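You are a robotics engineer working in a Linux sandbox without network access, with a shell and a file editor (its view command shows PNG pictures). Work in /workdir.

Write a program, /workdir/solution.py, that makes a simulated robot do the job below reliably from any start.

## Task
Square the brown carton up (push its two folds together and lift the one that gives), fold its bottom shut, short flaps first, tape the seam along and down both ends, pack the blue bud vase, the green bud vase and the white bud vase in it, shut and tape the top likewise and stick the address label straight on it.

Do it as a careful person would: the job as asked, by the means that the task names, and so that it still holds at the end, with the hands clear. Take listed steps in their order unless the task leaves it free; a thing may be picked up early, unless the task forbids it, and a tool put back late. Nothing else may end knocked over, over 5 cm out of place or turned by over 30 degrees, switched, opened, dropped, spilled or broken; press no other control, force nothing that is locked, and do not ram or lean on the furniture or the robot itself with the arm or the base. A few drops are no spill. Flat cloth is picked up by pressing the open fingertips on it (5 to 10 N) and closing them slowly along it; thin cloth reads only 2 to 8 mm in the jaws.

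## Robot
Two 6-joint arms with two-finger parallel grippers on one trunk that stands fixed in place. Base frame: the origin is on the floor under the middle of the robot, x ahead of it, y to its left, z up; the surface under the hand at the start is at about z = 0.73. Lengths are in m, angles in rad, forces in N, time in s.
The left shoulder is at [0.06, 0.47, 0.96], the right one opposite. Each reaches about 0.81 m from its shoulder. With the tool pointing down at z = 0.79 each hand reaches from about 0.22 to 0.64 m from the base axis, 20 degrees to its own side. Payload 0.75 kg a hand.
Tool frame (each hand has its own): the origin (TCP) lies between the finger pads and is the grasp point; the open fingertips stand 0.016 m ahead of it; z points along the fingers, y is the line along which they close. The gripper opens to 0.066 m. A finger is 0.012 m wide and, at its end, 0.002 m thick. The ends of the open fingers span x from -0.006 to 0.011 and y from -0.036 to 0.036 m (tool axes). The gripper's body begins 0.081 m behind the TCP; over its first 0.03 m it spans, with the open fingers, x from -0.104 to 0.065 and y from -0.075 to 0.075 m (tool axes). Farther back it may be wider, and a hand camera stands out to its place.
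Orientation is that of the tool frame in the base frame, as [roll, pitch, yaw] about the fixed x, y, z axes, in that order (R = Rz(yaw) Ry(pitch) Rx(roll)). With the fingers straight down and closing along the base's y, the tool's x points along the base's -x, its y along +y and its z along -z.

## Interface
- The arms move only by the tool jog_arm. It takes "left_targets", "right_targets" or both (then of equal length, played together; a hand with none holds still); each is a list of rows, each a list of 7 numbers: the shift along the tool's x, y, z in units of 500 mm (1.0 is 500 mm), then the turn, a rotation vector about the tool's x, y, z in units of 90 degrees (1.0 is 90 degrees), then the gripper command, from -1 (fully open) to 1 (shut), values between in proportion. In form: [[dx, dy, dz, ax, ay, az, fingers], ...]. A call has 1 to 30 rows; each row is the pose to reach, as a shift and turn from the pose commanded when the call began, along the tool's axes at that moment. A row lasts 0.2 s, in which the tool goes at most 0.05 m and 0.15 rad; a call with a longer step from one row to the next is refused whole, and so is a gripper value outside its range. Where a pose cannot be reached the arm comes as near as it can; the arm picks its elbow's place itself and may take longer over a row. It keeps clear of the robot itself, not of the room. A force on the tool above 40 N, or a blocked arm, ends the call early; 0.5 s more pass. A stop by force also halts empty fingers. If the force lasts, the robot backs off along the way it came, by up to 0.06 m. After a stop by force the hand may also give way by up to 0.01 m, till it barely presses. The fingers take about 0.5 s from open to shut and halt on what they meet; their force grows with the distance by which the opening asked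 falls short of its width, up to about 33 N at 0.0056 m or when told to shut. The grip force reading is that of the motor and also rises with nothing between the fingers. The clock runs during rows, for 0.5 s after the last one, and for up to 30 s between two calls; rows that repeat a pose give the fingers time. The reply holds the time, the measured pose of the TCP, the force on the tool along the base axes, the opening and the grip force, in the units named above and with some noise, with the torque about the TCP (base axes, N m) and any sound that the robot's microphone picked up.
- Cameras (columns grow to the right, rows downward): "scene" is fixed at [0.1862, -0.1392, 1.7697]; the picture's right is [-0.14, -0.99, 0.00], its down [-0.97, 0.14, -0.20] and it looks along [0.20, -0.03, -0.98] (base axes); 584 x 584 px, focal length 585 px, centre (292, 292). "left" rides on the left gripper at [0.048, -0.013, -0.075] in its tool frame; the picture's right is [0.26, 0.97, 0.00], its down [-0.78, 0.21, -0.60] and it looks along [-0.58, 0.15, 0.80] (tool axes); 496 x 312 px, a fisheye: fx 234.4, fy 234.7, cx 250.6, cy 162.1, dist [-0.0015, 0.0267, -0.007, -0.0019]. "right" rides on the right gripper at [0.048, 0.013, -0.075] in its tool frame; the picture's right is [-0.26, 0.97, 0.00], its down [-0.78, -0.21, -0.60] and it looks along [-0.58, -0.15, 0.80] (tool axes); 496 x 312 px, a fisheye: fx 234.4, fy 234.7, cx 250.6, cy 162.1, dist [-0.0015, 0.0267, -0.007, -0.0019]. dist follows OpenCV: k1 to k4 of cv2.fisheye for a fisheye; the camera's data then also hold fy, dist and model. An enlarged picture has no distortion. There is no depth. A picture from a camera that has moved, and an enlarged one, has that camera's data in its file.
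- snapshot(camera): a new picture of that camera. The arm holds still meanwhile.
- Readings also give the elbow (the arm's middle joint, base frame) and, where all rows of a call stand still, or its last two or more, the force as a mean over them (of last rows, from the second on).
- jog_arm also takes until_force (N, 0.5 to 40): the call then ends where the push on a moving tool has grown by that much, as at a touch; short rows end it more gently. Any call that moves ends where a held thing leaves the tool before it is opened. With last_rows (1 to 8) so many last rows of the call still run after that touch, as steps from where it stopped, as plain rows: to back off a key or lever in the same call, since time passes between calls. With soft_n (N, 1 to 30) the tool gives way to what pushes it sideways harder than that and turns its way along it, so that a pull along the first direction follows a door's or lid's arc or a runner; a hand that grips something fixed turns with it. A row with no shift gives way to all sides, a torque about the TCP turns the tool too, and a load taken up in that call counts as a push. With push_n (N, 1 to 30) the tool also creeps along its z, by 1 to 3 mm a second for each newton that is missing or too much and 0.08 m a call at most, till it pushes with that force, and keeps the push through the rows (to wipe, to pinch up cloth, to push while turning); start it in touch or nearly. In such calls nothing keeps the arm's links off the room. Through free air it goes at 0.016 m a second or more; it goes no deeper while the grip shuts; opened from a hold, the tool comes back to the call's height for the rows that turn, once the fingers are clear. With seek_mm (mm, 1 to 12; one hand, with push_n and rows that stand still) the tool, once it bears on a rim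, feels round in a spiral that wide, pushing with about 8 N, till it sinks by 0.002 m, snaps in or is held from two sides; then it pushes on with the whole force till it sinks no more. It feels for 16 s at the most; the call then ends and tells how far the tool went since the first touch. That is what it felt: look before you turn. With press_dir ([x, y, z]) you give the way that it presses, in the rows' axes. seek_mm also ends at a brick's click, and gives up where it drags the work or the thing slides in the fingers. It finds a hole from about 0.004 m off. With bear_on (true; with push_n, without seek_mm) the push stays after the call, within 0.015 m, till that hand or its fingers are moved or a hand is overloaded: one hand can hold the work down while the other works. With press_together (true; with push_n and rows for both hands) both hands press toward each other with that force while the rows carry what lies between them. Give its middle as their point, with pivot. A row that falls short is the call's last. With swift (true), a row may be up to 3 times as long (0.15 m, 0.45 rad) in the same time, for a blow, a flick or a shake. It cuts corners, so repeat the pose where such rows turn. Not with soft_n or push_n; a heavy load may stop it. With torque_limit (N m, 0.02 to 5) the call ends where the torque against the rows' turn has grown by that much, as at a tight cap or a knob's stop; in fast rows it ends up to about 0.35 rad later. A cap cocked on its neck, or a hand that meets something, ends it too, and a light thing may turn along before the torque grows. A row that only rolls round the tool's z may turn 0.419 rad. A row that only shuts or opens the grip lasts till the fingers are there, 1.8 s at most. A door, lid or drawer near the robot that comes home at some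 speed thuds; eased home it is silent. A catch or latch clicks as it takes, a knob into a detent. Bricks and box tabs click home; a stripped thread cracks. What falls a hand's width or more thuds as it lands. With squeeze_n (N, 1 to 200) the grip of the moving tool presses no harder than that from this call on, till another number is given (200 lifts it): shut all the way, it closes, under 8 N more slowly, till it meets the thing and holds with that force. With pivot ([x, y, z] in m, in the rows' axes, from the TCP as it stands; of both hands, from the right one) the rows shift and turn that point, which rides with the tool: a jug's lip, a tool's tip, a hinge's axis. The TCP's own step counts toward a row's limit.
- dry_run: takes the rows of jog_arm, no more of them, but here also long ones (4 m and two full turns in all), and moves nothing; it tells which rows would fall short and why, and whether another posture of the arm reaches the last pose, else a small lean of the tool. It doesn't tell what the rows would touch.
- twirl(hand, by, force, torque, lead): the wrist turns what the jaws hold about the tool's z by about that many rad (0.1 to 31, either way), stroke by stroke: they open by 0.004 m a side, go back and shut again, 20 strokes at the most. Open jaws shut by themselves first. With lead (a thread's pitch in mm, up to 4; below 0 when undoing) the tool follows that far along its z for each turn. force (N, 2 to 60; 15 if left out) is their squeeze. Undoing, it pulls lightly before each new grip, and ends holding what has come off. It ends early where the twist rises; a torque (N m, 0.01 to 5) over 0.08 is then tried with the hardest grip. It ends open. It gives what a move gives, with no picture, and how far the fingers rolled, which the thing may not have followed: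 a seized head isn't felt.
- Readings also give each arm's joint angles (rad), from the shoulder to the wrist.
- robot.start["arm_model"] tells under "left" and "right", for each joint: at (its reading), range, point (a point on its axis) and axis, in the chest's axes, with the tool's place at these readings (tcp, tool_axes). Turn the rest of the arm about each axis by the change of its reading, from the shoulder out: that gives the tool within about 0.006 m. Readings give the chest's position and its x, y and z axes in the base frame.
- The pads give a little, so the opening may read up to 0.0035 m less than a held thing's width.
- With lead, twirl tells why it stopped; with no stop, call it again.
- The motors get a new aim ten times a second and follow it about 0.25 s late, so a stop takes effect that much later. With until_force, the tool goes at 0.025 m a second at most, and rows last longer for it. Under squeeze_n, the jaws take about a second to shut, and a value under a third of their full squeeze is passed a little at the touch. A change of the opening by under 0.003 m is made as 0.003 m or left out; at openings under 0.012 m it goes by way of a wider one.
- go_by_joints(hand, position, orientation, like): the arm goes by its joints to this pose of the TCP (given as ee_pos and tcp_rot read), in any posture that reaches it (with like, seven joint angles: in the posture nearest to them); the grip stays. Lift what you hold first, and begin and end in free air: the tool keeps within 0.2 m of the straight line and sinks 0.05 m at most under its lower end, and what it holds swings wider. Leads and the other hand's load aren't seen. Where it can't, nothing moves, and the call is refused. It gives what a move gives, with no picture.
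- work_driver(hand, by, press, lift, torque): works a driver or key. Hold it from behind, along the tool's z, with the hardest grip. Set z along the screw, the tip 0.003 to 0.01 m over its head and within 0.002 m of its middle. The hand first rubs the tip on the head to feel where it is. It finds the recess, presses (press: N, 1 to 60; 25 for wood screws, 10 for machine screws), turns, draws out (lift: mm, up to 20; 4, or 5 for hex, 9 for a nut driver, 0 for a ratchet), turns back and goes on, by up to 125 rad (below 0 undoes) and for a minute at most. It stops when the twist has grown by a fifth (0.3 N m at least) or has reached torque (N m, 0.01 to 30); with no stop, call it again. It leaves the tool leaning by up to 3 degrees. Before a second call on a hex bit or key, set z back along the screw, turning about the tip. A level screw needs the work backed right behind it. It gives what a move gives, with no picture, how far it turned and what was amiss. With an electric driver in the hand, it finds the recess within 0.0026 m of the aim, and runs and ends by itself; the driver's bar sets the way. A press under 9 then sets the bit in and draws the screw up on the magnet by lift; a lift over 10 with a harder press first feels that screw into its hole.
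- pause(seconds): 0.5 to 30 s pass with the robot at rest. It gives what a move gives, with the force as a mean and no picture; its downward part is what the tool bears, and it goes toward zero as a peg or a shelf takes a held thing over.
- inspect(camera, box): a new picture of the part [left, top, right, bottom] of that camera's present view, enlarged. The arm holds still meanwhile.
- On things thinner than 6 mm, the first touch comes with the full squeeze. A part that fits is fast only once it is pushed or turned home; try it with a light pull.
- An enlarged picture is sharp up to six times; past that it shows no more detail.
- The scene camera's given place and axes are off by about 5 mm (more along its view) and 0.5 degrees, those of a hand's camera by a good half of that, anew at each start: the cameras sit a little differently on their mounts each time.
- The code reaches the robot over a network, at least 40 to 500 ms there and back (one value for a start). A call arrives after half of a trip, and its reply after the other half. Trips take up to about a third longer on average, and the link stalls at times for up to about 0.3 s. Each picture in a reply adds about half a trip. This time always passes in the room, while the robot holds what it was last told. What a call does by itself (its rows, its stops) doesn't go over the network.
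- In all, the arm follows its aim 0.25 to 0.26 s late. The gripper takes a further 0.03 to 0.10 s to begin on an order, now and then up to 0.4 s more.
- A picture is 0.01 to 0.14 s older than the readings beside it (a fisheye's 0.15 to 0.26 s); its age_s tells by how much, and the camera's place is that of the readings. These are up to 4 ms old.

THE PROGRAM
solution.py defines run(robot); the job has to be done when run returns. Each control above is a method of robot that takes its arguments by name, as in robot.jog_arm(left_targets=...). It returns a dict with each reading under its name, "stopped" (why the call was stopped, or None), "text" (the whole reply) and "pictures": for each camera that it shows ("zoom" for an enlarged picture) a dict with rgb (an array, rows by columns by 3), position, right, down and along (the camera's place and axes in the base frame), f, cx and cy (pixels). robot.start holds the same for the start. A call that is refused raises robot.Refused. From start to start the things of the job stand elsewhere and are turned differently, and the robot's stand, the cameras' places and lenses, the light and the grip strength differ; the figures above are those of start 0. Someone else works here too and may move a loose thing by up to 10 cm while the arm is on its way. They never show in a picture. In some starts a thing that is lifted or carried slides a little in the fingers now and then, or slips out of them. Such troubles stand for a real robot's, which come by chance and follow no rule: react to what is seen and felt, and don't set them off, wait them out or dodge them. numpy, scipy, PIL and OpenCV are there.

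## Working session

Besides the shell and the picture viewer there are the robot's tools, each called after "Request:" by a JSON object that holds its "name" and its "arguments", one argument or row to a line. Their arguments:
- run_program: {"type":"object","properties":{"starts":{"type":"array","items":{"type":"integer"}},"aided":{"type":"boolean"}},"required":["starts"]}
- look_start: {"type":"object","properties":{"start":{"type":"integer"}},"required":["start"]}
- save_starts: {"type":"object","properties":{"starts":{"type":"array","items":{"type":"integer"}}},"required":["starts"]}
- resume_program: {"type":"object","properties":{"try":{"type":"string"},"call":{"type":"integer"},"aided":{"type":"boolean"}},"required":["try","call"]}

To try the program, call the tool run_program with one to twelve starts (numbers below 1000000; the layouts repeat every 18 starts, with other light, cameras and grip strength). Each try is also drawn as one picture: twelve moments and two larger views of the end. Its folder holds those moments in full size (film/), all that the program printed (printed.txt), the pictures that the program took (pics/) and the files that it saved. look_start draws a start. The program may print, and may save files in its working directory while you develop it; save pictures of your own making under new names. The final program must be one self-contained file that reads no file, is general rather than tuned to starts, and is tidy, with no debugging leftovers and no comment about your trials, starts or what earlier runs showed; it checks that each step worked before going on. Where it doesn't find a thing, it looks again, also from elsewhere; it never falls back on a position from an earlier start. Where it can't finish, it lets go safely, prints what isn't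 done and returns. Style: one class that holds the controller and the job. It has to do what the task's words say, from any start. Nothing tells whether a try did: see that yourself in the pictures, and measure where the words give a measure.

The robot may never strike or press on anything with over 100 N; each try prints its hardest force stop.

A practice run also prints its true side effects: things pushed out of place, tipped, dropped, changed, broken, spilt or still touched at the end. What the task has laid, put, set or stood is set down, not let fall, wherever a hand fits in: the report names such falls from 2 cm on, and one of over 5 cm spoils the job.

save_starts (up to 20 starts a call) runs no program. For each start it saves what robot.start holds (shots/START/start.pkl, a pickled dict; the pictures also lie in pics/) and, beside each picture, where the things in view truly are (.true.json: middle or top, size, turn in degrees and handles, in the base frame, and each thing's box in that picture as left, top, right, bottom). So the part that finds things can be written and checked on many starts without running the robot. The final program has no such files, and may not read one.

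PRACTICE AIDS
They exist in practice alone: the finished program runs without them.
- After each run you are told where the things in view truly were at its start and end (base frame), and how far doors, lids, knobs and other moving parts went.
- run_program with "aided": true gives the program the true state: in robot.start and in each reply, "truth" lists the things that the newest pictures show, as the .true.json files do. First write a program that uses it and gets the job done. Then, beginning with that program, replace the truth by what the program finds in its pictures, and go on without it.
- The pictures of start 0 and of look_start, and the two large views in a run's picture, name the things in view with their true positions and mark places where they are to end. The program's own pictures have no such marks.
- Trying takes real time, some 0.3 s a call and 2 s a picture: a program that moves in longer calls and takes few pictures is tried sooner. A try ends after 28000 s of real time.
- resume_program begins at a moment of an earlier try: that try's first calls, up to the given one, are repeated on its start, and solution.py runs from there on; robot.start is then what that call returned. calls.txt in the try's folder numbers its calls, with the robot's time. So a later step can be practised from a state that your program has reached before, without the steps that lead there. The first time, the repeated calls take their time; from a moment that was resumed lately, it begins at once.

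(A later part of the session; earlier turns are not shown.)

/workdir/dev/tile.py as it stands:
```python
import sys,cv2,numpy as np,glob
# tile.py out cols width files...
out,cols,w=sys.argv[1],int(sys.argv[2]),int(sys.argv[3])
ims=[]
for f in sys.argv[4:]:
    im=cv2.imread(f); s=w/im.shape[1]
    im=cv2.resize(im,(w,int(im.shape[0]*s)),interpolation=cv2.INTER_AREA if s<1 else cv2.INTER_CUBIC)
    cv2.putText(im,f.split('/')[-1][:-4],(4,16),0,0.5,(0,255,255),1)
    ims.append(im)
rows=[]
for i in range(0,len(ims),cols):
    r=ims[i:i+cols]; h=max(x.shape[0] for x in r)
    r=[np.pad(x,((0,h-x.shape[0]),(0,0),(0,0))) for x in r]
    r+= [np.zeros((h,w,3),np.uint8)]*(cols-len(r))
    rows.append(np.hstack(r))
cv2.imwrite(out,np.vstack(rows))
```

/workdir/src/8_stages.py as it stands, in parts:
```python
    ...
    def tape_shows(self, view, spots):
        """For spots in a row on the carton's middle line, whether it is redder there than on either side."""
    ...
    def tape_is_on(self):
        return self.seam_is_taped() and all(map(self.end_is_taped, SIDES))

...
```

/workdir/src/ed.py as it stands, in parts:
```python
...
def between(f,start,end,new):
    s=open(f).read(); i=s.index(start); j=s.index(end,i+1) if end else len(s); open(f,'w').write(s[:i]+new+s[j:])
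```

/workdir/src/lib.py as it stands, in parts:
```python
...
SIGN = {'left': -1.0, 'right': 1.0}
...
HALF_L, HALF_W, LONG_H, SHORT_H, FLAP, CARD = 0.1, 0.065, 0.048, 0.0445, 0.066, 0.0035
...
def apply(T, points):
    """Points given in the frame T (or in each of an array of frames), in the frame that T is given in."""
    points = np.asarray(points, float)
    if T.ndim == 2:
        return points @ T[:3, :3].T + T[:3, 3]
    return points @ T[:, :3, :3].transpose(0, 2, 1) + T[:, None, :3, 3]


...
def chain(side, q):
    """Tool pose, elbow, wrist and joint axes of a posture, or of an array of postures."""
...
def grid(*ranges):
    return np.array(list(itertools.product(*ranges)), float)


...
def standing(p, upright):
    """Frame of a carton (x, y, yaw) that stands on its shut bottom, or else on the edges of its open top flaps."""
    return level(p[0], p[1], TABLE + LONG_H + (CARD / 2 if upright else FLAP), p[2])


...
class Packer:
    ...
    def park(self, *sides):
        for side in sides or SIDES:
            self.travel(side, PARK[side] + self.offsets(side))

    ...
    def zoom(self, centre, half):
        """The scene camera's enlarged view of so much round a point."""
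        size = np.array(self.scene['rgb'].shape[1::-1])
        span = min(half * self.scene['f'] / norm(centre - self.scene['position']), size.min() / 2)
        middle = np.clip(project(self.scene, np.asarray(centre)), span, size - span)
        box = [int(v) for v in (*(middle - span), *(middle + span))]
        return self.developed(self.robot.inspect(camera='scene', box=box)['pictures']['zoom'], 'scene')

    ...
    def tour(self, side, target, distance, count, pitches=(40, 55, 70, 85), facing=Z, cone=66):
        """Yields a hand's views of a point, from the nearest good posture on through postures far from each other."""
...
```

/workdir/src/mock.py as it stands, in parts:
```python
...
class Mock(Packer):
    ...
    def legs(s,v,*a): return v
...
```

```bash
cd /workdir/src; python3 - <<'EOF'
from ed import *
between('8_stages.py','    def seam_is_taped(self):','    def tape_is_on(self):','''    def tape_covers(self, views, spots):
        """Whether each spot shows tape in one view or another, since glare may bleach it in any of them."""
        return any(map(np.all, itertools.accumulate((self.tape_shows(view, spots) for view in views), np.logical_or)))

    def seam_is_taped(self):
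        top = standing(self.box, self.upright)[:3, 3]
        self.park()
        views = itertools.chain([self.zoom(top, 0.16)], self.tour('right', top, 0.36, 2, (40, 50, 60)))
        taped = self.tape_covers(views, grid(np.linspace(-0.09, 0.09, 19), [0], [LONG_H]))
        self.park()
        return taped

    def end_is_taped(self, side):
        """Looks with a hand at the end wall on its side."""
        frame = standing(self.box, self.upright)
        leg = grid([-SIGN[side] * (HALF_L + CARD)], [0], LONG_H - np.array([0.011, 0.02, 0.029]))
        views = self.tour(side, apply(frame, leg[1]), 0.2, 3, (55, 70, 85, 100), -SIGN[side] * frame[:3, 0])
        views = self.legs(views, frame, side)  # dev
        taped = self.tape_covers(views, leg)
        self.park(side)
        return taped

''')
EOF
cat ed.py; grep -n "def seam_is_taped" -B6 -A26 8_stages.py | head -60
cd /workdir; P=runs/143_start4054/pics; python3 dev/tile.py view/a.png 4 400 $P/395_right.png $P/401_right.png $P/420_right.png $P/431_right.png $P/443_right.png $P/451_right.png $P/463_right.png $P/467_right.png $P/471_right.png $P/475_right.png $P/480_right.png $P/494_scene.png
```

```text
def sub(f,a,b,n=1):
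    s=open(f).read(); assert s.count(a)>=1,(f,a); assert n!=1 or s.count(a)==1,('many',f,a); open(f,'w').write(s.replace(a,b))
def between(f,start,end,new):
    s=open(f).read(); i=s.index(start); j=s.index(end,i+1) if end else len(s); open(f,'w').write(s[:i]+new+s[j:])
360-        return redness(0, 0.016) - np.maximum(redness(-0.042, 0.008), redness(0.042, 0.008)) > 0.035
361-
362-    def tape_covers(self, views, spots):
363-        """Whether each spot shows tape in one view or another, since glare may bleach it in any of them."""
364-        return any(map(np.all, itertools.accumulate((self.tape_shows(view, spots) for view in views), np.logical_or)))
365-
366:    def seam_is_taped(self):
367-        top = standing(self.box, self.upright)[:3, 3]
368-        self.park()
369-        views = itertools.chain([self.zoom(top, 0.16)], self.tour('right', top, 0.36, 2, (40, 50, 60)))
370-        taped = self.tape_covers(views, grid(np.linspace(-0.09, 0.09, 19), [0], [LONG_H]))
371-        self.park()
372-        return taped
373-
374-    def end_is_taped(self, side):
375-        """Looks with a hand at the end wall on its side."""
376-        frame = standing(self.box, self.upright)
377-        leg = grid([-SIGN[side] * (HALF_L + CARD)], [0], LONG_H - np.array([0.011, 0.02, 0.029]))
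378-        views = self.tour(side, apply(frame, leg[1]), 0.2, 3, (55, 70, 85, 100), -SIGN[side] * frame[:3, 0])
379-        views = self.legs(views, frame, side)  # dev
380-        taped = self.tape_covers(views, leg)
381-        self.park(side)
382-        return taped
383-
384-    def tape_is_on(self):
385-        return self.seam_is_taped() and all(map(self.end_is_taped, SIDES))
386-
387-    def tape_seam(self):
388-        """Runs the gun up the far wall, along the seam and down the near wall, while the left hand holds the carton."""
389-        frame = self.follow_box()
390-        self.reach('right', [frame @ T @ self.grasp for T in TAPE_WAY])
391-        self.measure_grasp()
392-        self.start_tape()
```

View /workdir/view/a.png

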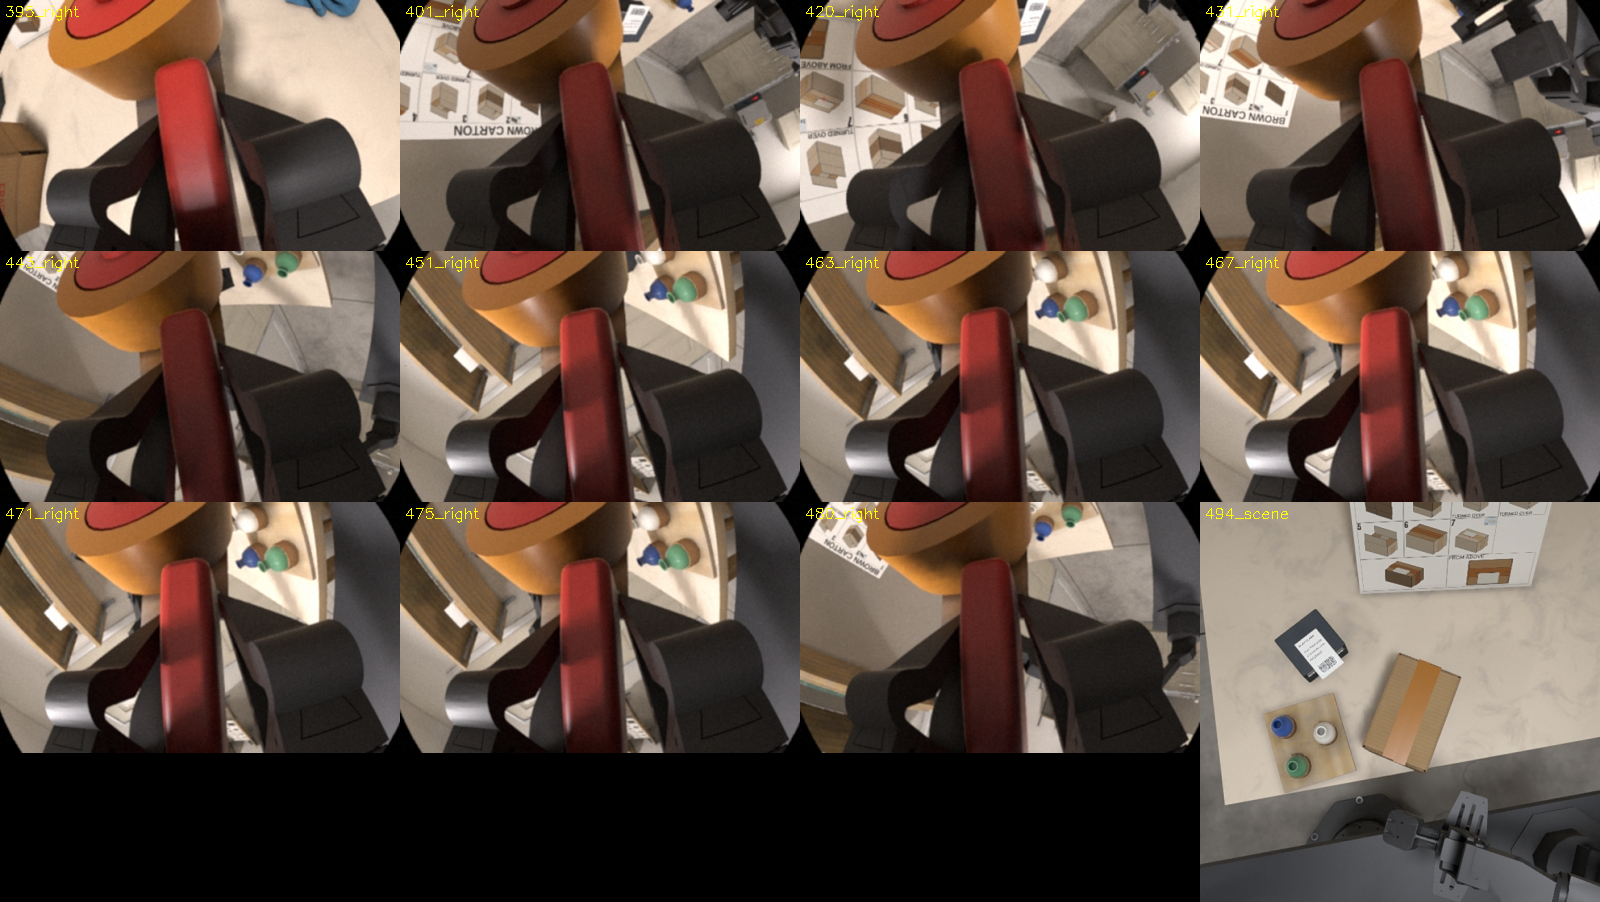

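```bash
cd /workdir; ls runs/143_start4054 runs/143_start4054/film; cat runs/143_start4054/printed.txt; P=runs/143_start4054/pics; ls $P | grep png | sort -n | awk -F_ '$1>=560' | tr '\n' ' ' | cut -c1-900; grep -l "gun" runs/143_start4054/*.* 
```

```text
runs/143_start4054:
calls.txt
film
film.png
pics
printed.txt
solution.py

runs/143_start4054/film:
00_0s.png
01_42s.png
02_71s.png
03_119s.png
04_184s.png
05_276s.png
06_394s.png
07_551s.png
08_679s.png
09_821s.png
10_954s.png
11_1127s.png
Trouble with shutting and taping the bottom: the right hand has lost its hold.
Trouble with shutting and taping the bottom: the tape gun was not found.
Trouble with shutting and taping the bottom: the tape gun was not found.
Trouble with shutting and taping the bottom: the tape gun was not found.
Not done: shutting and taping the bottom, turning the carton over, spreading the top flaps, packing the blue vase, packing the green vase, packing the white vase, folding the short top flaps, shutting and taping the top, sticking the label on, laying the tape gun back.
568_zoom.png 572_right.png 576_right.png 581_right.png 585_right.png 589_right.png 596_scene.png 599_zoom.png 603_left.png 606_left.png 610_right.png 614_right.png 619_zoom.png 625_zoom.png 635_zoom.png 639_right.png 643_right.png 647_right.png 651_right.png 655_right.png 663_scene.png 666_zoom.png 670_left.png 673_left.png 677_right.png 681_right.png 686_zoom.png 692_zoom.png 702_zoom.png 706_right.png 710_right.png 714_right.png 718_right.png 722_right.png 
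runs/143_start4054/printed.txt
runs/143_start4054/solution.py
```

```bash
cd /workdir/src; cat 1_base.py | sed -n 1,294p
```

```text
"""Squares a flat carton, shuts and tapes its bottom, packs three vases, shuts and tapes its top and labels it.

The carton's frame has its origin in the middle of the carton, x along the seam toward the near end,
y toward the front wall (the right arm's side) and z along the tube.
"""
import itertools
import re
from collections import namedtuple
from contextlib import suppress
from functools import partial

import cv2
import numpy as np
from scipy.optimize import least_squares
from scipy.spatial.transform import Rotation

DEG = np.pi / 180
X, Y, Z = np.eye(3)
SIDES = ('left', 'right')
TABLE = 0.73

# Arms
SIGN = {'left': -1.0, 'right': 1.0}
SHOULDER = {'left': np.array([0.06, 0.47, 0.96]), 'right': np.array([0.06, -0.47, 0.96])}
UPPER_ARM, ELBOW_BEND, FOREARM, HAND = 0.30594, 0.1962, 0.3, 0.1997
JOINT_LOW = np.array([-3.054, -1.815, 0.035, -3.054, -1.8326, -3.054])
JOINT_HIGH = np.array([3.054, 1.2217, 3.1067, 3.054, 2.199, 3.054])
JOINT_FRICTION = np.array([0.003, 0.009, 0.009, 0.0033, 0.0048, 0.004])
LOAD_FRICTION = np.array([0, 0.487, 0, 0, 0, 0])
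JOINT_STIFFNESS = np.array([140.0, 265, 227, 50, 50, 15])
TIP, WIDE = 0.016, 0.066

# Carton: half of its inner length and width, half heights at the long and short hinges, flap and card
HALF_L, HALF_W, LONG_H, SHORT_H, FLAP, CARD = 0.1, 0.065, 0.048, 0.0445, 0.066, 0.0035
FLAT_SKEW = 2 * DEG


# ---------------------------------------------------------------- geometry

def spin(axis, angle):
    """Rotation about a base axis; an array of angles gives an array of rotations."""
    i, j = (axis + 1) % 3, (axis + 2) % 3
    R = np.zeros(np.shape(angle) + (3, 3))
    R[..., axis, axis] = 1
    R[..., i, i] = R[..., j, j] = np.cos(angle)
    R[..., j, i] = np.sin(angle)
    R[..., i, j] = -R[..., j, i]
    return R


def pose(position, R=np.eye(3)):
    T = np.zeros(np.shape(R)[:-2] + (4, 4))
    T[..., :3, :3], T[..., :3, 3], T[..., 3, 3] = R, position, 1
    return T


def level(x, y, z, yaw):
    return pose([x, y, z], spin(2, yaw))


def inverse(T):
    return pose(-T[:3, :3].T @ T[:3, 3], T[:3, :3].T)


def apply(T, points):
    """Points given in the frame T (or in each of an array of frames), in the frame that T is given in."""
    points = np.asarray(points, float)
    if T.ndim == 2:
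        return points @ T[:3, :3].T + T[:3, 3]
    return points @ T[:, :3, :3].transpose(0, 2, 1) + T[:, None, :3, 3]


def shifted(T, offset):
    return pose(T[:3, 3] + offset, T[:3, :3])


def split(waypoint):
    """Pose and push of a waypoint, which is a pose alone or a pose with a force to push with."""
    return waypoint if isinstance(waypoint, tuple) else (waypoint, np.zeros(3))


def carry(T, waypoints):
    """Waypoints given in the frame T, in the frame that T is given in."""
    return [(T @ place, T[:3, :3] @ push) for place, push in map(split, waypoints)]


def raised(waypoint, height):
    return shifted(split(waypoint)[0], height * Z)


def above(side, waypoint, height):
    """The pose from which a hand comes down to a waypoint: higher, and a little nearer to its shoulder."""
    T = split(waypoint)[0]
    return shifted(T, height * (Z + 0.3 * unit((SHOULDER[side] - T[:3, 3]) * [1, 1, 0])))


def twist(vector):
    """The pose for a shift and a rotation vector."""
    return pose(vector[:3], Rotation.from_rotvec(vector[3:]).as_matrix())


def rotation_vector(R):
    return Rotation.from_matrix(R).as_rotvec()


def norm(v):
    return np.linalg.norm(v, axis=-1)


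def unit(v):
    return np.asarray(v, float) / (norm(v)[..., None] + 1e-12)


def wrap(angle):
    return (angle + np.pi) % (2 * np.pi) - np.pi


def bearing(v):
    return np.arctan2(v[1], v[0])


def toward(heading):
    return np.array([np.cos(heading), np.sin(heading), 0.0])


def apart(A, B):
    """Distance and angle between two poses."""
    return norm(A[:3, 3] - B[:3, 3]), np.arccos(np.clip((np.sum(A[:3, :3] * B[:3, :3]) - 1) / 2, -1, 1))


def between(A, B, count):
    """So many poses on the straight way from A to B, B being the last."""
    parts = np.arange(1, count + 1)[:, None] / count
    turns = Rotation.from_rotvec(parts * rotation_vector(A[:3, :3].T @ B[:3, :3])).as_matrix()
    return list(pose(A[:3, 3] + parts * (B[:3, 3] - A[:3, 3]), A[:3, :3] @ turns))


def filled(waypoints):
    """The poses of waypoints, with more on the straight ways between them."""
    poses = [split(waypoint)[0] for waypoint in waypoints]
    found = poses[:1]
    for A, B in zip(poses, poses[1:]):
        found += between(A, B, 1 + int(np.divide(apart(A, B), (0.04, 0.15)).max()))
    return found


def tool(heading, pitch, roll=0.0):
    """Orientation of a tool that points to a heading, pitch degrees below level; at roll 0 its camera is under it."""
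    return spin(2, heading) @ spin(1, (90 + pitch) * DEG) @ spin(2, roll * DEG)


def tip_at(point, R, x=0.003, y=0.0):
    """Tool pose that brings the spot (x, y) of the fingers' end to a point."""
    return pose(np.asarray(point) - R @ [x, y, TIP], R)


def tip_of(T, x=0.003, y=0.0):
    return apply(T, [x, y, TIP])


# ---------------------------------------------------------------- kinematics

def chain(side, q):
    """Tool pose, elbow, wrist and joint axes of a posture, or of an array of postures."""
    s, q = SIGN[side], np.asarray(q).T
    waist = spin(2, s * q[0])
    elbow = SHOULDER[side] + (waist @ spin(1, q[1] + ELBOW_BEND))[..., 2] * UPPER_ARM
    fore = waist @ spin(1, q[1] + q[2])
    wrist = elbow + fore[..., 2] * FOREARM
    rolled = fore @ spin(2, s * q[3])
    R = rolled @ spin(1, q[4]) @ spin(2, s * q[5])
    axes = [s * waist[..., 2], waist[..., 1], waist[..., 1], s * fore[..., 2], rolled[..., 1], s * R[..., 2]]
    return pose(wrist + R[..., 2] * HAND, R), elbow, wrist, np.array(axes)


def forward(side, q):
    return chain(side, q)[0]


def postures(side, T):
    """The joint angles that give a tool pose: with the wrist bent either way, or none."""
    wrist = T[:3, 3] - HAND * T[:3, 2] - SHOULDER[side]
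    cosine = (wrist @ wrist - UPPER_ARM ** 2 - FOREARM ** 2) / (2 * UPPER_ARM * FOREARM)
    if abs(cosine) > 0.975:
        return []
    s, waist, bend = SIGN[side], bearing(wrist), np.arccos(cosine)
    shoulder = (np.arctan2(norm(wrist[:2]), wrist[2]) - ELBOW_BEND
                - np.arctan2(FOREARM * np.sin(bend), UPPER_ARM + FOREARM * cosine))
    M = (spin(2, waist) @ spin(1, shoulder + bend + ELBOW_BEND)).T @ T[:3, :3]
    a, b, c = np.arctan2(M[1, 2], M[0, 2]), np.arccos(np.clip(M[2, 2], -1, 1)), np.arctan2(M[2, 1], -M[2, 0])
    arm = [s * waist, shoulder, bend + ELBOW_BEND]
    return [np.array(arm + [s * a, b, s * c]), np.array(arm + [s * wrap(a + np.pi), -b, s * wrap(c + np.pi)])]


def within_reach(side, T):
    """A pose, drawn toward the shoulder if it lies a little beyond the arm's reach."""
    wrist = T[:3, 3] - HAND * T[:3, 2] - SHOULDER[side]
    return shifted(T, -unit(wrist) * np.clip(norm(wrist) - 0.598, 0, 0.025))


def give(side, q, force, load):
    """How far the soft joints yield to the arm's weight, to a push with that force and to a load (mass, centre)."""
    T, elbow, wrist, axes = chain(side, q)
    pivots = np.array([SHOULDER[side], SHOULDER[side], elbow, wrist, wrist, wrist])
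    upper, fore, hand = elbow - SHOULDER[side], wrist - elbow, T[:3, 3] - wrist
    arms = np.array([0 * Z, 0.059 * upper + 0.046 * fore + 0.012 * hand, 0.019 * fore + 0.008 * hand,
                     0.055 * hand, 0.04 * hand, 0 * Z])
    moments = np.cross(T[:3, 3] - pivots, force) + np.cross(apply(T, load[1]) - pivots, 9.81 * load[0] * Z)
    return np.sum(axes * (np.cross(arms, Z) + moments / JOINT_STIFFNESS[:, None]), axis=1)


def grid(*ranges):
    return np.array(list(itertools.product(*ranges)), float)


def hand_points(side, opening):
    """Points on the outside of a hand, in its tool frame."""
    half = 500 * opening
    fingers = [grid((back, 0, front), (-y - half, -half, half, y + half), [z])
               for back, front, y, z in ((-1, 7, 2, 16), (-10, 12, 10, 0), (-19, 19, 24, -24), (-28, 28, 32, -50))]
    rail = [grid((-20, 0, 20), (-76, -52, 52, 76), (-70, -98)), grid((-40, 30), (-26, 0, 26), (-70, -98))]
    camera = grid((42, 65), (4 * SIGN[side], 24 * SIGN[side]), (-68, -92))
    housing = grid((-112, -92, -72, -50), (-28, 0, 28), (-94, -134))
    wrist = grid((-32, 0, 32), (-32, 0, 32), (-134, -165, -200, -230))
    return np.vstack(fingers + rail + [camera, housing, wrist]) / 1000


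HAND_BALLS = np.array([[0, 0, -0.025], [0, -0.045, -0.085], [0, 0.045, -0.085], [-0.08, 0, -0.114],
                       [0.053, 0, -0.08], [0, 0, -0.14], [0, 0, -0.2]])
BALL_RADII = np.array([0.045, 0.045, 0.045, 0.047, 0.03, 0.05, 0.05] + [0.05] * 5 + [0.06] * 4)


def arm_balls(side, q):
    """Centres of the balls that cover an arm, for an array of postures."""
    T, elbow, wrist, _ = chain(side, q)
    fore = [wrist + (elbow - wrist) * part for part in (0.2, 0.4, 0.6, 0.8, 1.0)]
    upper = [elbow + (SHOULDER[side] - elbow) * part for part in (0.25, 0.5, 0.75, 1.0)]
    return np.concatenate([apply(T, HAND_BALLS), np.stack(fore + upper, axis=1)], axis=1)


def block_distance(block, points):
    """Distance of points from a block (pose, half sizes, or radius and half height); negative inside it."""
    local = (points - block[0][:3, 3]) @ block[0][:3, :3]
    if len(block[1]) == 2:
        local = np.stack([norm(local[..., :2]), local[..., 2]], axis=-1)
    over = np.abs(local) - block[1]
    return norm(np.maximum(over, 0)) + np.minimum(over.max(axis=-1), 0)


def follow(side, q, poses):
    """Postures for a row of poses, each the nearest to the one before; None if a pose is out of reach."""
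    found = []
    for T in poses:
        options = postures(side, T)
        if not options:
            return None
        for option in options:
            option[3::2] = q[3::2] + wrap(option[3::2] - q[3::2])
        q = options[np.abs(np.array(options) - q).sum(axis=1).argmin()]
        found.append(q)
    return np.array(found)


def ease(qs):
    """How far (rad) postures stay from the joints' ends, from a straight arm and from a straight wrist."""
    if qs is None:
        return -1.0
    qs = np.atleast_2d(qs)
    flipped = np.ptp(np.sign(qs[:, 4])) > 0
    return min((qs - JOINT_LOW).min(), (JOINT_HIGH - qs).min(), qs[:, 2].min() - 0.55,
               -0.1 if flipped else np.abs(qs[:, 4]).min() - 0.08)


def easiest(side, waypoints):
    """The postures that take an arm through waypoints with the most ease; None if there are none."""
    poses = [split(waypoint)[0] for waypoint in waypoints]
    ways = [follow(side, q, poses) for q in postures(side, poses[0])]
    ways = [qs for qs in ways if qs is not None]
    return max(ways, key=lambda qs: min(ease(qs), 0.3) + 0.01 * np.sign(qs[0, 4])) if ways else None


def room(side, qs, blocks, points):
    """Distance of an arm, whose hand has these points, from each block (rows) in each posture (columns)."""
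    hand, balls = apply(forward(side, qs), points), arm_balls(side, qs)[:, 6:-3]
    return np.array([np.minimum(block_distance(block, hand).min(axis=1),
                                (block_distance(block, balls) - BALL_RADII[6:-3]).min(axis=1)) for block in blocks])


def arm_gap(left, right):
    """Distance between the arms for each pair of postures."""
    spans = norm(arm_balls('left', left)[:, :, None] - arm_balls('right', right)[:, None])
    return (spans - BALL_RADII - BALL_RADII[:, None]).min(axis=(1, 2))
```

```bash
cd /workdir; P=runs/143_start4054/pics; python3 dev/tile.py view/a.png 3 530 $P/383_right.png $P/572_right.png $P/576_right.png $P/581_right.png $P/585_right.png $P/589_right.png runs/143_start4054/film/00_0s.png runs/143_start4054/film/08_679s.png runs/143_start4054/film/11_1127s.png; sed -n 1,140p src/5_moves.py
```

```text
# ---------------------------------------------------------------- the room, and hand poses for the steps

TABLE_BLOCK = (pose([0.6, 0, TABLE - 0.1]), np.array([0.45, 1.5, 0.1]))
EASEL = (pose([0.736, 0, 0.837], spin(1, 29 * DEG)), np.array([0.05, 1.5, 0.15]))
UNKNOWN = (pose([0.42, -0.2, TABLE]), np.array([0.2, 0.6, 0.1]))  # stands in for the things till they are found
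WALL_GAP = 0.64  # from the flat carton to the wall on the right
# The robot's platform and the arms' feet, with the distance that it keeps from them.
BODY = [(pose([-0.03, 0, 0.7]), np.array([0.218, 0.62, 0.116])),
        (pose([0.06, 0.47, 0.87]), np.array([0.075, 0.075, 0.1])),
        (pose([0.06, -0.47, 0.87]), np.array([0.075, 0.075, 0.1]))]
PARK = {side: postures(side, pose(SHOULDER[side] + 0.25 * toward(SIGN[side] * 1.1) + 0.04 * Z,
                                  tool(SIGN[side] * 1.1, 90)))[0] for side in SIDES}


def viewpoints(side, target, distance, pitches):
    """Easy postures in which a hand's camera has a point in the free part of its picture, from farther if need be."""
    found = []
    for stretch, drop in ((1, 0), (1.15, 7), (1.3, 15), (1.45, 22)):
        sight = MOUNT[side] + stretch * distance * unit([-0.36, -0.09 * SIGN[side], 0.93])
        for turn, pitch, roll in itertools.product(range(-60, 61, 20), pitches, range(-135, 181, 45)):
            R = tool(bearing(target - SHOULDER[side]) + turn * DEG, pitch - drop, roll)
            found += [q for q in postures(side, pose(target - R @ sight, R))[:1] if ease(q) > 0.15 and abs(q[3]) < 1.7]
        if len(found) > 30:
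            break
    return np.array(found).reshape(-1, 6)


def spare(points, blocks):
    return min(block_distance(block, points).min() for block in blocks)


def leeway(side, poses, opening, blocks):
    """How much an arm has to spare along poses, among the blocks and in its joints (a radian counts as 0.1 m)."""
    qs = easiest(side, poses)
    if qs is None:
        return -1.0
    return min(0.1 * ease(qs), room(side, qs, blocks, hand_points(side, opening)).min())


def best_of(candidates, margins):
    """The candidate whose least margin is the greatest, and that margin."""
    best = (None, -np.inf)
    for candidate in candidates:
        least = np.inf
        for margin in margins(candidate):
            least = min(least, margin)
            if least <= best[1]:
                break
        else:
            best = (candidate, least)
    return best


# Squaring. The floor frame lies on the table under the lower long wall; x runs from the left fold to the right one.

def floor_frame(place):
    skew = place[3] if len(place) > 3 else FLAT_SKEW
    return level(*(place[:2] - HALF_W * np.cos(skew) * toward(place[2])[:2]), TABLE, place[2])


def skewed(place, skew):
    """The place (x, y, yaw, skew) that a lying carton has when it is opened so far."""
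    return np.array([*apply(floor_frame(place), HALF_W * np.cos(skew) * X)[:2], place[2], skew])


def backstop(roll, u, height, pitch=56):
    """The shut left hand behind the left fold."""
    return tip_at([u, 0, height], tool(0, pitch, roll), 0.002)


def backstop_way(G, roll):
    return [G @ backstop(roll, *spot)
            for spot in ((-0.112, 0.1), (-0.115, 0), (-0.1, 0), (-0.106, 0.011, 46), (-0.125, 0.1))]


def lifter(u, height, pitch=72):
    """The open right hand with its lower fingertip at the right fold."""
    return tip_at([u, 0, height], tool(np.pi, pitch, 90), 0.002, -WIDE / 2)


def raising(degrees, pitch=72):
    """The right hand on the arc that the right fold takes as the carton opens."""
    radius = 2 * HALF_W - np.interp(degrees, [2, 20], [0, 0.001])
    height = np.interp(degrees, [2, 20], [0.005, CARD]) + radius * np.sin(degrees * DEG)
    return lifter(0.0985 + radius * np.cos(degrees * DEG), height, pitch)


def bending(degrees, gap=0.0):
    """Past square the fold would bite the finger in it, so the other finger goes on, on the upper wall."""
    spot = [0.033 + 2 * HALF_W * np.cos(degrees * DEG), 0, 2 * CARD + 2 * HALF_W * np.sin(degrees * DEG) + gap]
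    return tip_at(spot, tool(np.pi, 96, 90), 0.002, WIDE / 2)


def raising_push(degrees):
    """The push on that fold: against the creases, and along the wall so that the carton neither tips nor slides off."""
    c, s = np.cos(degrees * DEG), np.sin(degrees * DEG)
    across = np.interp(degrees, [2, 25, 70, 128, 135], [0, 3, 5, 6, 8])
    along = np.interp(degrees, [2, 6, 25, 45, 75, 88, 100, 120], [9, 16, 15, 11, 7, 22, 22, 9])
    return across * np.array([-s, 0, c]) - along * np.array([c, 0, s])


def holding(roll, degrees):
    """The left hand's pose and push while the carton opens; it leans back to keep clear of the rising wall."""
    part = np.interp(degrees, [50, 90], [0, 1])
    return (backstop(roll, -0.1015 - 0.003 * part, 0.002 + 0.009 * part, 56 - 10 * part), np.array([4, 0, -1]))


def dragging(place, height):
    """The open right hand upright on the flat carton."""
    return level(*place[:2], TABLE, place[2]) @ tip_at([0.025, 0, height], tool(np.pi / 2, 90))


def dragging_way(place, site):
    """That hand's poses and pushes. The carton turns with it only while it slides, so it also runs in small circles."""
    parts = np.linspace(0, 1, 13 + int(abs(site[2] - place[2]) / (1.3 * DEG)))[:, None]
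    phase = np.arange(len(parts))[:, None] * np.pi / 4
    radius = min(0.007, 0.05 * abs(site[2] - place[2])) * np.minimum(1, np.minimum(phase, phase[::-1]) / np.pi)
    places = place + np.minimum(1.15 * parts, 1) * (site - place) + radius * (np.cos(phase) * X + np.sin(phase) * Y)
    pulls = 2.5 * unit(np.diff(places, axis=0) * [1, 1, 0])
    return [(dragging(spot, 0.0095), pull - 6 * Z) for spot, pull in zip(places[1:], pulls)]


def pushing_way(board, turn, distance, pitch, roll):
    """The open right hand's poses to slide the board along one of its axes: down before it (three), along, and away."""
    way = toward(board[2] + turn * np.pi / 2)
    edge, R = [*board[:2], TABLE + 0.009] - way * BOARD_HALF[turn % 2], tool(bearing(way), pitch, roll)
    spots = ((-0.02, 0.07), (-0.015, 0.02), (-0.012, 0), (distance, 0), (distance - 0.01, 0.003), (-0.005, 0.09))
    return [tip_at(edge + way * along + up * Z, R, 0.007 if roll else -0.001) for along, up in spots]


def plan_push(flat, board, distance, fixed, vases):
    """The best way (turn, pitch, roll) to slide the board so far to the left, and the margin that squaring then has."""
    def margins(push):
        poses = pushing_way(board, push[0], distance, *push[1:])
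        yield 0.015 - 0.0001 * abs(push[1] - 58) - 0.00001 * push[2]
        yield leeway('right', poses, WIDE, fixed)
        yield leeway('right', poses[:3], WIDE, vases)

    best = (None, -np.inf)
    for turn in range(4):
```

View /workdir/view/a.png

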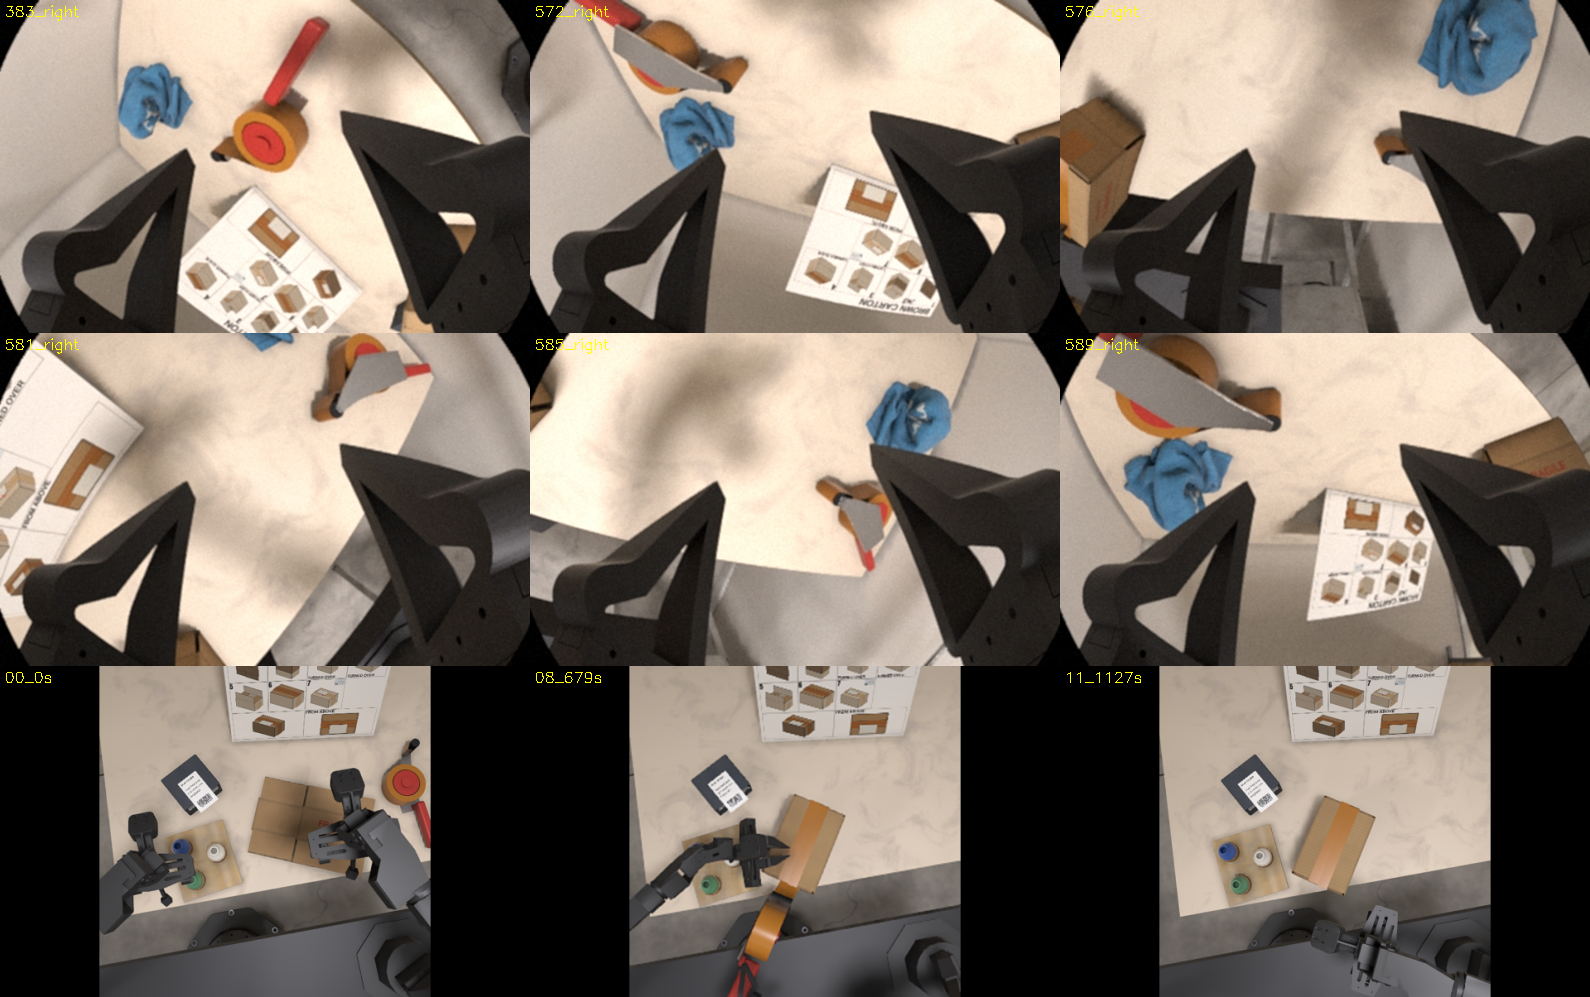

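```bash
cd /workdir/src; sed -n 140,410p 5_moves.py; cat x/r1.py x/all.py; grep MARK ../runs/136_start4048/log.txt | head -3
```

```text
    for turn in range(4):
        slide = distance * toward(board[2] + turn * np.pi / 2)
        slid = [(shifted(T, slide), half) for T, half in board_blocks(board) + vases]
        if slide[1] > 0.4 * distance and spare(apply(slid[0][0], BOARD_POINTS), fixed) > 0.005:
            push, margin = best_of(itertools.product([turn], (58, 50, 65, 72), (0, 180)), margins)
            if margin > 0.002:
                best = max(best, (push, plan_squaring(flat, fixed + slid)[1]), key=lambda pair: pair[1])
    return best


def pinching(hinge, heading, pitch, roll=-90, skew=0):
    """The right hand on a long flap that points toward it. Askew, the hand turns in its pads' plane."""
    R = tool(heading, pitch, roll)
    return tip_at(hinge - R[:, 2] * 0.022, R @ spin(1, skew * DEG), 0)


def standing_way(tube, frame, roll, skew, pitch):
    """That hand's poses to the lying carton's upper flap (four), on till the carton stands in a frame, and away."""
    hinge = apply(lying(*tube), [HALF_W * np.cos(tube[3]), HALF_W * np.sin(tube[3]) + CARD / 2, LONG_H])
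    end = apply(frame, [0, -HALF_W - CARD / 2, LONG_H - 0.0005])
    heading, turned, top = tube[2] + np.pi / 2, bearing(-frame[:3, 1]), max(end[2], 0.86) + 0.073
    back = 0.05 * toward(heading)
    spots = [(hinge + offset, heading, pitch) for offset in (0.06 * Z - back, -0.008 * Z - back, -0.008 * Z, 0 * Z)]
    spots += [([*hinge[:2], top], heading, 70), ([*end[:2], top], turned, 97), (end, turned, 95),
              (end + 0.09 * Z, turned, 85)]
    return [pinching(*spot, roll, skew) for spot in spots]


OPENING_POSES = [lifter(0.255, 0), *map(raising, (20, 45, 70, 90)), *map(bending, (90, 112, 135))]
FLAT_POINTS = grid(np.linspace(-0.165, 0.165, 12), np.linspace(-0.114, 0.114, 9), [0.006])
BOARD_POINTS = grid(*[np.linspace(-1, 1, 11)] * 2, [0]) * BOARD_HALF
LEFT_WALL = grid(np.linspace(0, 0.13, 8), np.linspace(-0.112, 0.112, 11), [0])
LEANING_POINTS = np.vstack(LEFT_WALL @ spin(1, np.arange(92, 137, 11) * DEG)) + [-0.103, 0, 0]


def squaring_margins(place, site, blocks):
    """Yields the margins (m) of dragging the flat carton from its place to a site and of squaring it there."""
    G = floor_frame(site)
    yield 0.03 - 0.01 * norm(site[:2] - place[:2]) - 0.002 * abs(site[2] - place[2])
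    flat = apply(level(*site[:2], TABLE, site[2]), FLAT_POINTS)
    yield min(flat[:, 0].min() - 0.2, apply(G, [[-0.115, 0, 0], [0.25, 0, 0]])[:, 0].min() - 0.28)
    yield spare(np.vstack([flat, apply(G, LEANING_POINTS)]), blocks)
    yield max(leeway('left', backstop_way(G, roll), 0, blocks) for roll in (-90, 90))
    yield leeway('right', [G @ T for T in OPENING_POSES], WIDE, blocks)
    hinge, heading = apply(G, [0, -LONG_H, 0.135]), site[2] + np.pi / 2
    yield leeway('right', [pinching(hinge - toward(heading) * back, heading, 30) for back in (0.05, 0)], WIDE, blocks)
    way = [spare(apply(level(*p[:2], TABLE, p[2]), FLAT_POINTS), blocks) for p in np.linspace(place, site, 6)]
    yield min(way) if min(way) < way[0] - 0.002 else np.inf


def best_site(ranges, favourite, margins):
    """The site (x, y, yaw) with the best margins, on a grid and then on a finer one round its best."""
    sites = grid(*ranges)
    site, _ = best_of(sites[np.argsort(norm((sites - favourite) * [1, 1, 0.1]))], margins)
    return best_of(site + grid(*[np.array([0, -1, 1, -2, 2]) * (values[1] - values[0]) / 3 for values in ranges]),
                   margins)


def plan_squaring(place, blocks):
    ranges = np.arange(0.34, 0.48, 0.018), np.arange(-0.36, -0.15, 0.018), np.arange(-105, -49, 9) * DEG
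    return best_site(ranges, [0.39, -0.28, -1.35], lambda site: squaring_margins(place, site, blocks))


# Flaps, tape and turning over; all in the frame of the standing carton. A waypoint is a pose and a push.

NEAR, FRONT, FAR, BACK = range(4)
STRADDLE, TWO_TIPS, TUCKING = 0.034, 0.05, 0.052  # openings
CLAMP, LIFTING_CLAMP = 7, 10  # forces
WORK_SITE = np.array([0.4, -0.19, 147 * DEG])


def on_flap(flap, degrees, radius, gap):
    """A spot over a flap's outer face, and the push there that bends the flap so far."""
    out, c, s = toward(flap * np.pi / 2), np.cos(degrees * DEG), np.sin(degrees * DEG)
    half, height, width = (HALF_W, LONG_H, 1) if flap % 2 else (HALF_L, SHORT_H, 0.45)
    face, moment = out * c + Z * s, width * np.interp(degrees, [-30, 0, 25, 90, 135], [-0.22, 0, 0.21, 0.35, 0.45])
    spot = out * (half + CARD / 2) + Z * height + (Z * c - out * s) * radius + face * (CARD / 2 + gap)
    return spot, -face * moment / radius


def spreading(side, degrees):
    """A half open hand astride a long flap, its inner finger on the flap."""
    flap, R = (BACK, tool(np.pi, 45)) if side == 'left' else (FRONT, tool(0, 70))
    spot, push = on_flap(flap, degrees, 0.047, -CARD)
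    return tip_at(spot + 0.03 * X, R, y=-STRADDLE / 2), push * (degrees < 0)


def folding_short(side, degrees, gap=0.0):
    flap, R = (NEAR, tool(np.pi, 40)) if side == 'left' else (FAR, tool(0, np.interp(degrees, [0, 90], [62, 85]), 90))
    spot, push = on_flap(flap, degrees, 0.045, gap + 0.0025)
    return tip_at(spot, R), push


def tucking(flap, x, depth, force=0, opening=TUCKING):
    """The right hand upright astride an end wall, its inner fingertip on the short flap so far from the middle."""
    middle = toward(flap * np.pi / 2) * (x + opening / 2) + [0, -0.002, SHORT_H - depth]
    return tip_at(middle, tool(0, 90, 90)), -Z * force


def folding_long(side, degrees, gap=0.0):
    flap, R = (BACK, tool(135 * DEG, 40)) if side == 'left' else (FRONT, tool(-90 * DEG, 33))
    spot, push = on_flap(flap, degrees, 0.05, gap + 0.003)
    return tip_at(spot + 0.02 * X, R), push


def holding_down(opening, roll, force, gap=0.0):
    """The left hand with a fingertip on the shut back flap; opened and rolled level, it holds the front one too."""
    return tip_at([0.02, -0.017, LONG_H + CARD / 2 + gap], tool(135 * DEG, 40, roll), 0.007, opening / 2), -Z * force


def holding_aside(y, gap=0.0, down=0, along=0):
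    """The left hand with both fingertips on the back flap, lying low so that the tape gun can pass."""
    return tip_at([0.03, y, LONG_H + CARD / 2 + gap], tool(120 * DEG, 30), 0.007), along * X - down * Z


def clamping(side, y, z, gap=0.0, force=0):
    """A shut hand on an end wall."""
    R = tool(-192 * DEG, 48) if side == 'left' else tool(-28 * DEG, 48)
    return tip_at([-SIGN[side] * (HALF_L + CARD + gap), y, z], R, -0.001), SIGN[side] * force * X


def laid(site):
    """The place of a carton that has been laid on its back wall from a site."""
    return np.array([*apply(standing(site, False), -0.032 * Y)[:2], site[2] - np.pi, np.pi / 2])


def towing_way(box, site, upright, flap, roll, skew):
    """A hand's poses to pinch an upright long flap, to draw the carton by it to a site, and away."""
    hinge = toward(flap * np.pi / 2) * (HALF_W + CARD / 2) + LONG_H * Z
    hand = pinching(hinge, flap * np.pi / 2, 90 - box[4 + flap] / DEG, roll, skew)
    way = [standing(place, upright) @ hand for place in np.linspace(box[:3], site, 6)]
    return [raised(way[0], 0.06), *way, raised(way[-1], 0.06)]


GUN_GRASP, GUN_OPENING = pose([-0.185, 0.0335, -0.009], tool(0, 51, 180)), 0.053
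GUN_POINTS = np.vstack([drum(GUN_HUB, (0.055, -0.028), (0.055, 0.028))[::2],
                        grid((0.012, -0.03), (-0.012, 0.03), (-0.028, 0.028)),
                        grid((-0.2, -0.25, -0.3), (0.022, 0.045), (-0.015, 0.015))])
# Where the roller's axis is when it touches an end wall or the top.
ROLLER_OUT, ROLLER_UP = HALF_L + CARD + 0.012, CARD / 2 + 0.012
# The heights at which to try sticking the tape on an end wall: for its end, and just under the edge.
LEG_STARTS, LEG_TOPS = (-0.039, -0.038, -0.037, -0.033, -0.028, -0.024), (-0.012, -0.012, -0.015, -0.009, -0.012)
LEG_MIDDLE, LEG_ENDS = -0.03, (-0.042, -0.04, -0.042, -0.04, -0.036, -0.03)


def gun_at(x, height, degrees, y=0.0):
    """The upright gun, its roller so high above the long hinges and its handle so far above the way ahead."""
    nose = -np.cos(degrees * DEG) * X - np.sin(degrees * DEG) * Z
    return pose([x, y, LONG_H + height], np.column_stack([nose, np.cross(Y, nose), Y]))


def far_elbow(frame, degrees, grasp=GUN_GRASP):
    """How far the elbow is bent with the gun at the far wall. A nearly stretched arm misreads forces."""
    return max((q[2] for q in postures('right', frame @ gun_at(-0.14, LEG_TOPS[0], degrees) @ grasp)), default=0.0)


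TAPE_WAY = [gun_at(-0.135, 0.05, 100, 0.06), gun_at(-0.14, LEG_ENDS[0], 114), gun_at(-0.1, 0.014, 85),
            gun_at(-0.04, 0.014, 85), gun_at(0.02, 0.014, 83), gun_at(0.06, 0.014, 70), gun_at(0.1, 0.014, 55),
            gun_at(0.14, LEG_ENDS[0], 28)]
CARTON_ROOM = np.vstack([grid(np.linspace(-0.105, 0.105, 9), (-half, half), [height - LONG_H])
                         for half, height in ((0.086, 0.004), (0.088, 0.04), (0.1, 0.075))])
WORK_POSES = {'left': [[spreading('left', 18), spreading('left', -28)],
                       [folding_short('left', 0, 0.03), folding_short('left', 95)],
                       [folding_long('left', -10, 0.02), folding_long('left', 90), holding_down(TWO_TIPS, 0, 0),
                        holding_aside(-0.028)],
                       [clamping('left', 0, 0.08, 0.03), clamping('left', 0, 0.02, 0.025), clamping('left', 0, 0.02)]],
              'right': [[folding_short('right', 0, 0.03), tucking(FAR, 0.07, -0.05), tucking(NEAR, 0.07, 0.035)],
                        [folding_long('right', -10, 0.02), folding_long('right', 90)],
                        [clamping('right', 0, 0.08, 0.03), clamping('right', 0, 0.02, 0.025),
                         clamping('right', 0, 0.02)]]}


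def work_margins(site, blocks, edge):
    """Yields the margins (m) of the work on the standing carton at a site, with the table's edge at x = edge."""
    frames = [standing(site, upright) for upright in (True, False)]
    yield 0.03 - 0.03 * norm(site[:2] - WORK_SITE[:2]) - 0.005 * abs(site[2] - WORK_SITE[2])
    yield apply(frames[0], [HALF_L, HALF_W, 0])[0] - edge + 0.03
    yield 0.07 * (far_elbow(frames[1], 120) - 0.84)
    yield spare(apply(frames[0], CARTON_ROOM), blocks)
    for side in SIDES:
        for k, way in enumerate(WORK_POSES[side], 1):
            for frame in frames[:1] if k == len(WORK_POSES[side]) else frames:
                yield leeway(side, carry(frame, way), STRADDLE, blocks)


def plan_work(blocks, edge):
    ranges = np.arange(0.37, 0.45, 0.015), np.arange(-0.26, -0.15, 0.015), np.arange(130, 165, 6) * DEG
    return best_site(ranges, WORK_SITE, lambda site: work_margins(site, blocks, edge))


# Vases. A vase's frame lies in its foot, x toward the heading of the hand that holds it.

NECK_OPENING = 0.046
VASE_POINTS = drum(0 * Z, (VASE_RADIUS, 0), (VASE_RADIUS, 0.03))[::2]
# Where the vases go: close round the middle, so that the short flaps can be bent down past them. With each: the hand's
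# heading and pitches, for its camera to stay inside the flaps, and the side from which the vase is slid into place.
SLOTS = [((-0.021, 0.034), 90, (80, 72, 64), (0.004, -0.007)), ((-0.021, -0.034), -90, (80, 72, 64), (0.004, 0.004)),
         ((0.024, 0.002), -90, (89,), (0.014, 0))]


def on_neck(pitch, back=0.0):
    """A hand with the middle of its fingertips where a vase's neck begins."""
    R = tool(0, pitch)
    return tip_at(0.058 * Z - back * R[:, 2], R, 0.001)


def vase_frame(foot, heading):
    return level(*foot, heading)


def best_hold(side, foot, pitches, blocks):
    """The heading and pitch with which a hand best takes or leaves a vase, and the margin that it has."""
    def margins(hold):
        yield 0.03 - 0.004 * abs(wrap(hold[0] - ahead)) - 0.0004 * (pitches[0] - hold[1])
        way = [on_neck(hold[1], 0.06), on_neck(hold[1]), raised(on_neck(hold[1]), 0.035)]
        yield leeway(side, carry(vase_frame(foot, hold[0]), way), NECK_OPENING, blocks)

    ahead = bearing(foot - SHOULDER[side])
    return best_of([(ahead + turn * DEG, pitch) for pitch in pitches for turn in (0, 20, -20, 45, -45, 80, -80)],
                   margins)


def packing_way(slot, skew):
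    """The vase's frames in the carton's frame, from above the flaps down into its slot."""
    (x, y), heading, _, (dx, dy) = slot
    floor, turn = CARD - LONG_H, spin(2, (heading + skew) * DEG)
    lean = -np.sign(x) * np.interp(abs(x + dx), [0.02, 0.04], [4, 10]) * DEG
    return [pose([x + dx, y + dy, floor + up], spin(1, lean) @ turn) for up in (0.185, 0.105, 0.05, 0.009)] + [
        pose([x, y, floor], spin(1, -np.sign(x) * 4 * DEG) @ turn)]


def plan_relay(pitch, pitches, board, edge, blocks):
    """A free spot on the board or the table where the left hand can set a vase down for the right one."""
    def margins(spot):
        yield 0.03 - 0.02 * abs(spot[0] - 0.36) - 0.02 * abs(spot[1])
        inside = -block_distance((board[0], BOARD_HALF + Z), spot)
        yield (inside - 0.012) if inside > 0 else min(-inside - 0.02, spot[0] - edge - 0.02)
        yield spare(spot + 0.02 * Z + VASE_POINTS, blocks) - 0.005
        yield best_hold('right', spot, pitches, blocks)[1]
        yield best_hold('left', spot, (pitch,), blocks)[1]

    spots = grid(np.arange(0.3, 0.48, 0.015), np.arange(-0.12, 0.1, 0.015), [TABLE])
    spots[block_distance(board, spots + 0.005 * Z) < 0, 2] = BOARD_TOP
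    return best_of(spots[np.argsort(norm(spots[:, :2] - [0.36, 0]))], margins)


# The label. Its frame lies in its middle, x toward the end that the left hand does not hold.

LABEL_PLACE = level(0, -0.032, LONG_H + CARD / 2, np.pi)
LABEL_OPENING = 0.022


def on_label(skew, pitch, lean, back=0.0, up=0.0):
    """The left hand on one end of the label, which leans on the other. Askew, the hand turns in its pads' plane."""
    tip = spin(1, lean * DEG) @ (-0.068 * X) + spin(1, pitch * DEG) @ (-0.022 * X) + [LABEL_HALF[0] - back, 0, up]
    return tip_at(tip, tool(0, pitch, -90) @ spin(1, skew * DEG))


def peeling_way(skew):
    return [on_label(skew, 28, *spot)
            for spot in ((0, 0.042, -0.007), (0, 0.002, -0.007), (0,), (20,), (35,), (35, 0.01, 0.03))]


def sticking_way(skew, pitch):
    return [on_label(skew, pitch, *spot)
            for spot in ((pitch + 7, 0, 0.03), (pitch + 7,), (25,), (12,), (0,), (0, 0.03, 0.014))]


def pressing(x, y, gap=0.0, force=0):
    """The shut right hand on the label."""
    return tip_at([x, y, gap], tool(150 * DEG, 66), -0.001), -Z * force
STATE='133_start4032/m5'
def experiment(J):
    k=J.count; J.count-=1
    name,step=J.steps()[k]
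    print('done',J.attempt(name,step),loud=True)

def experiment(J):
    J.work()
MARK m0 call 1 t 1.1
MARK m1 call 73 t 97.7
MARK m2 call 166 t 289.3
```

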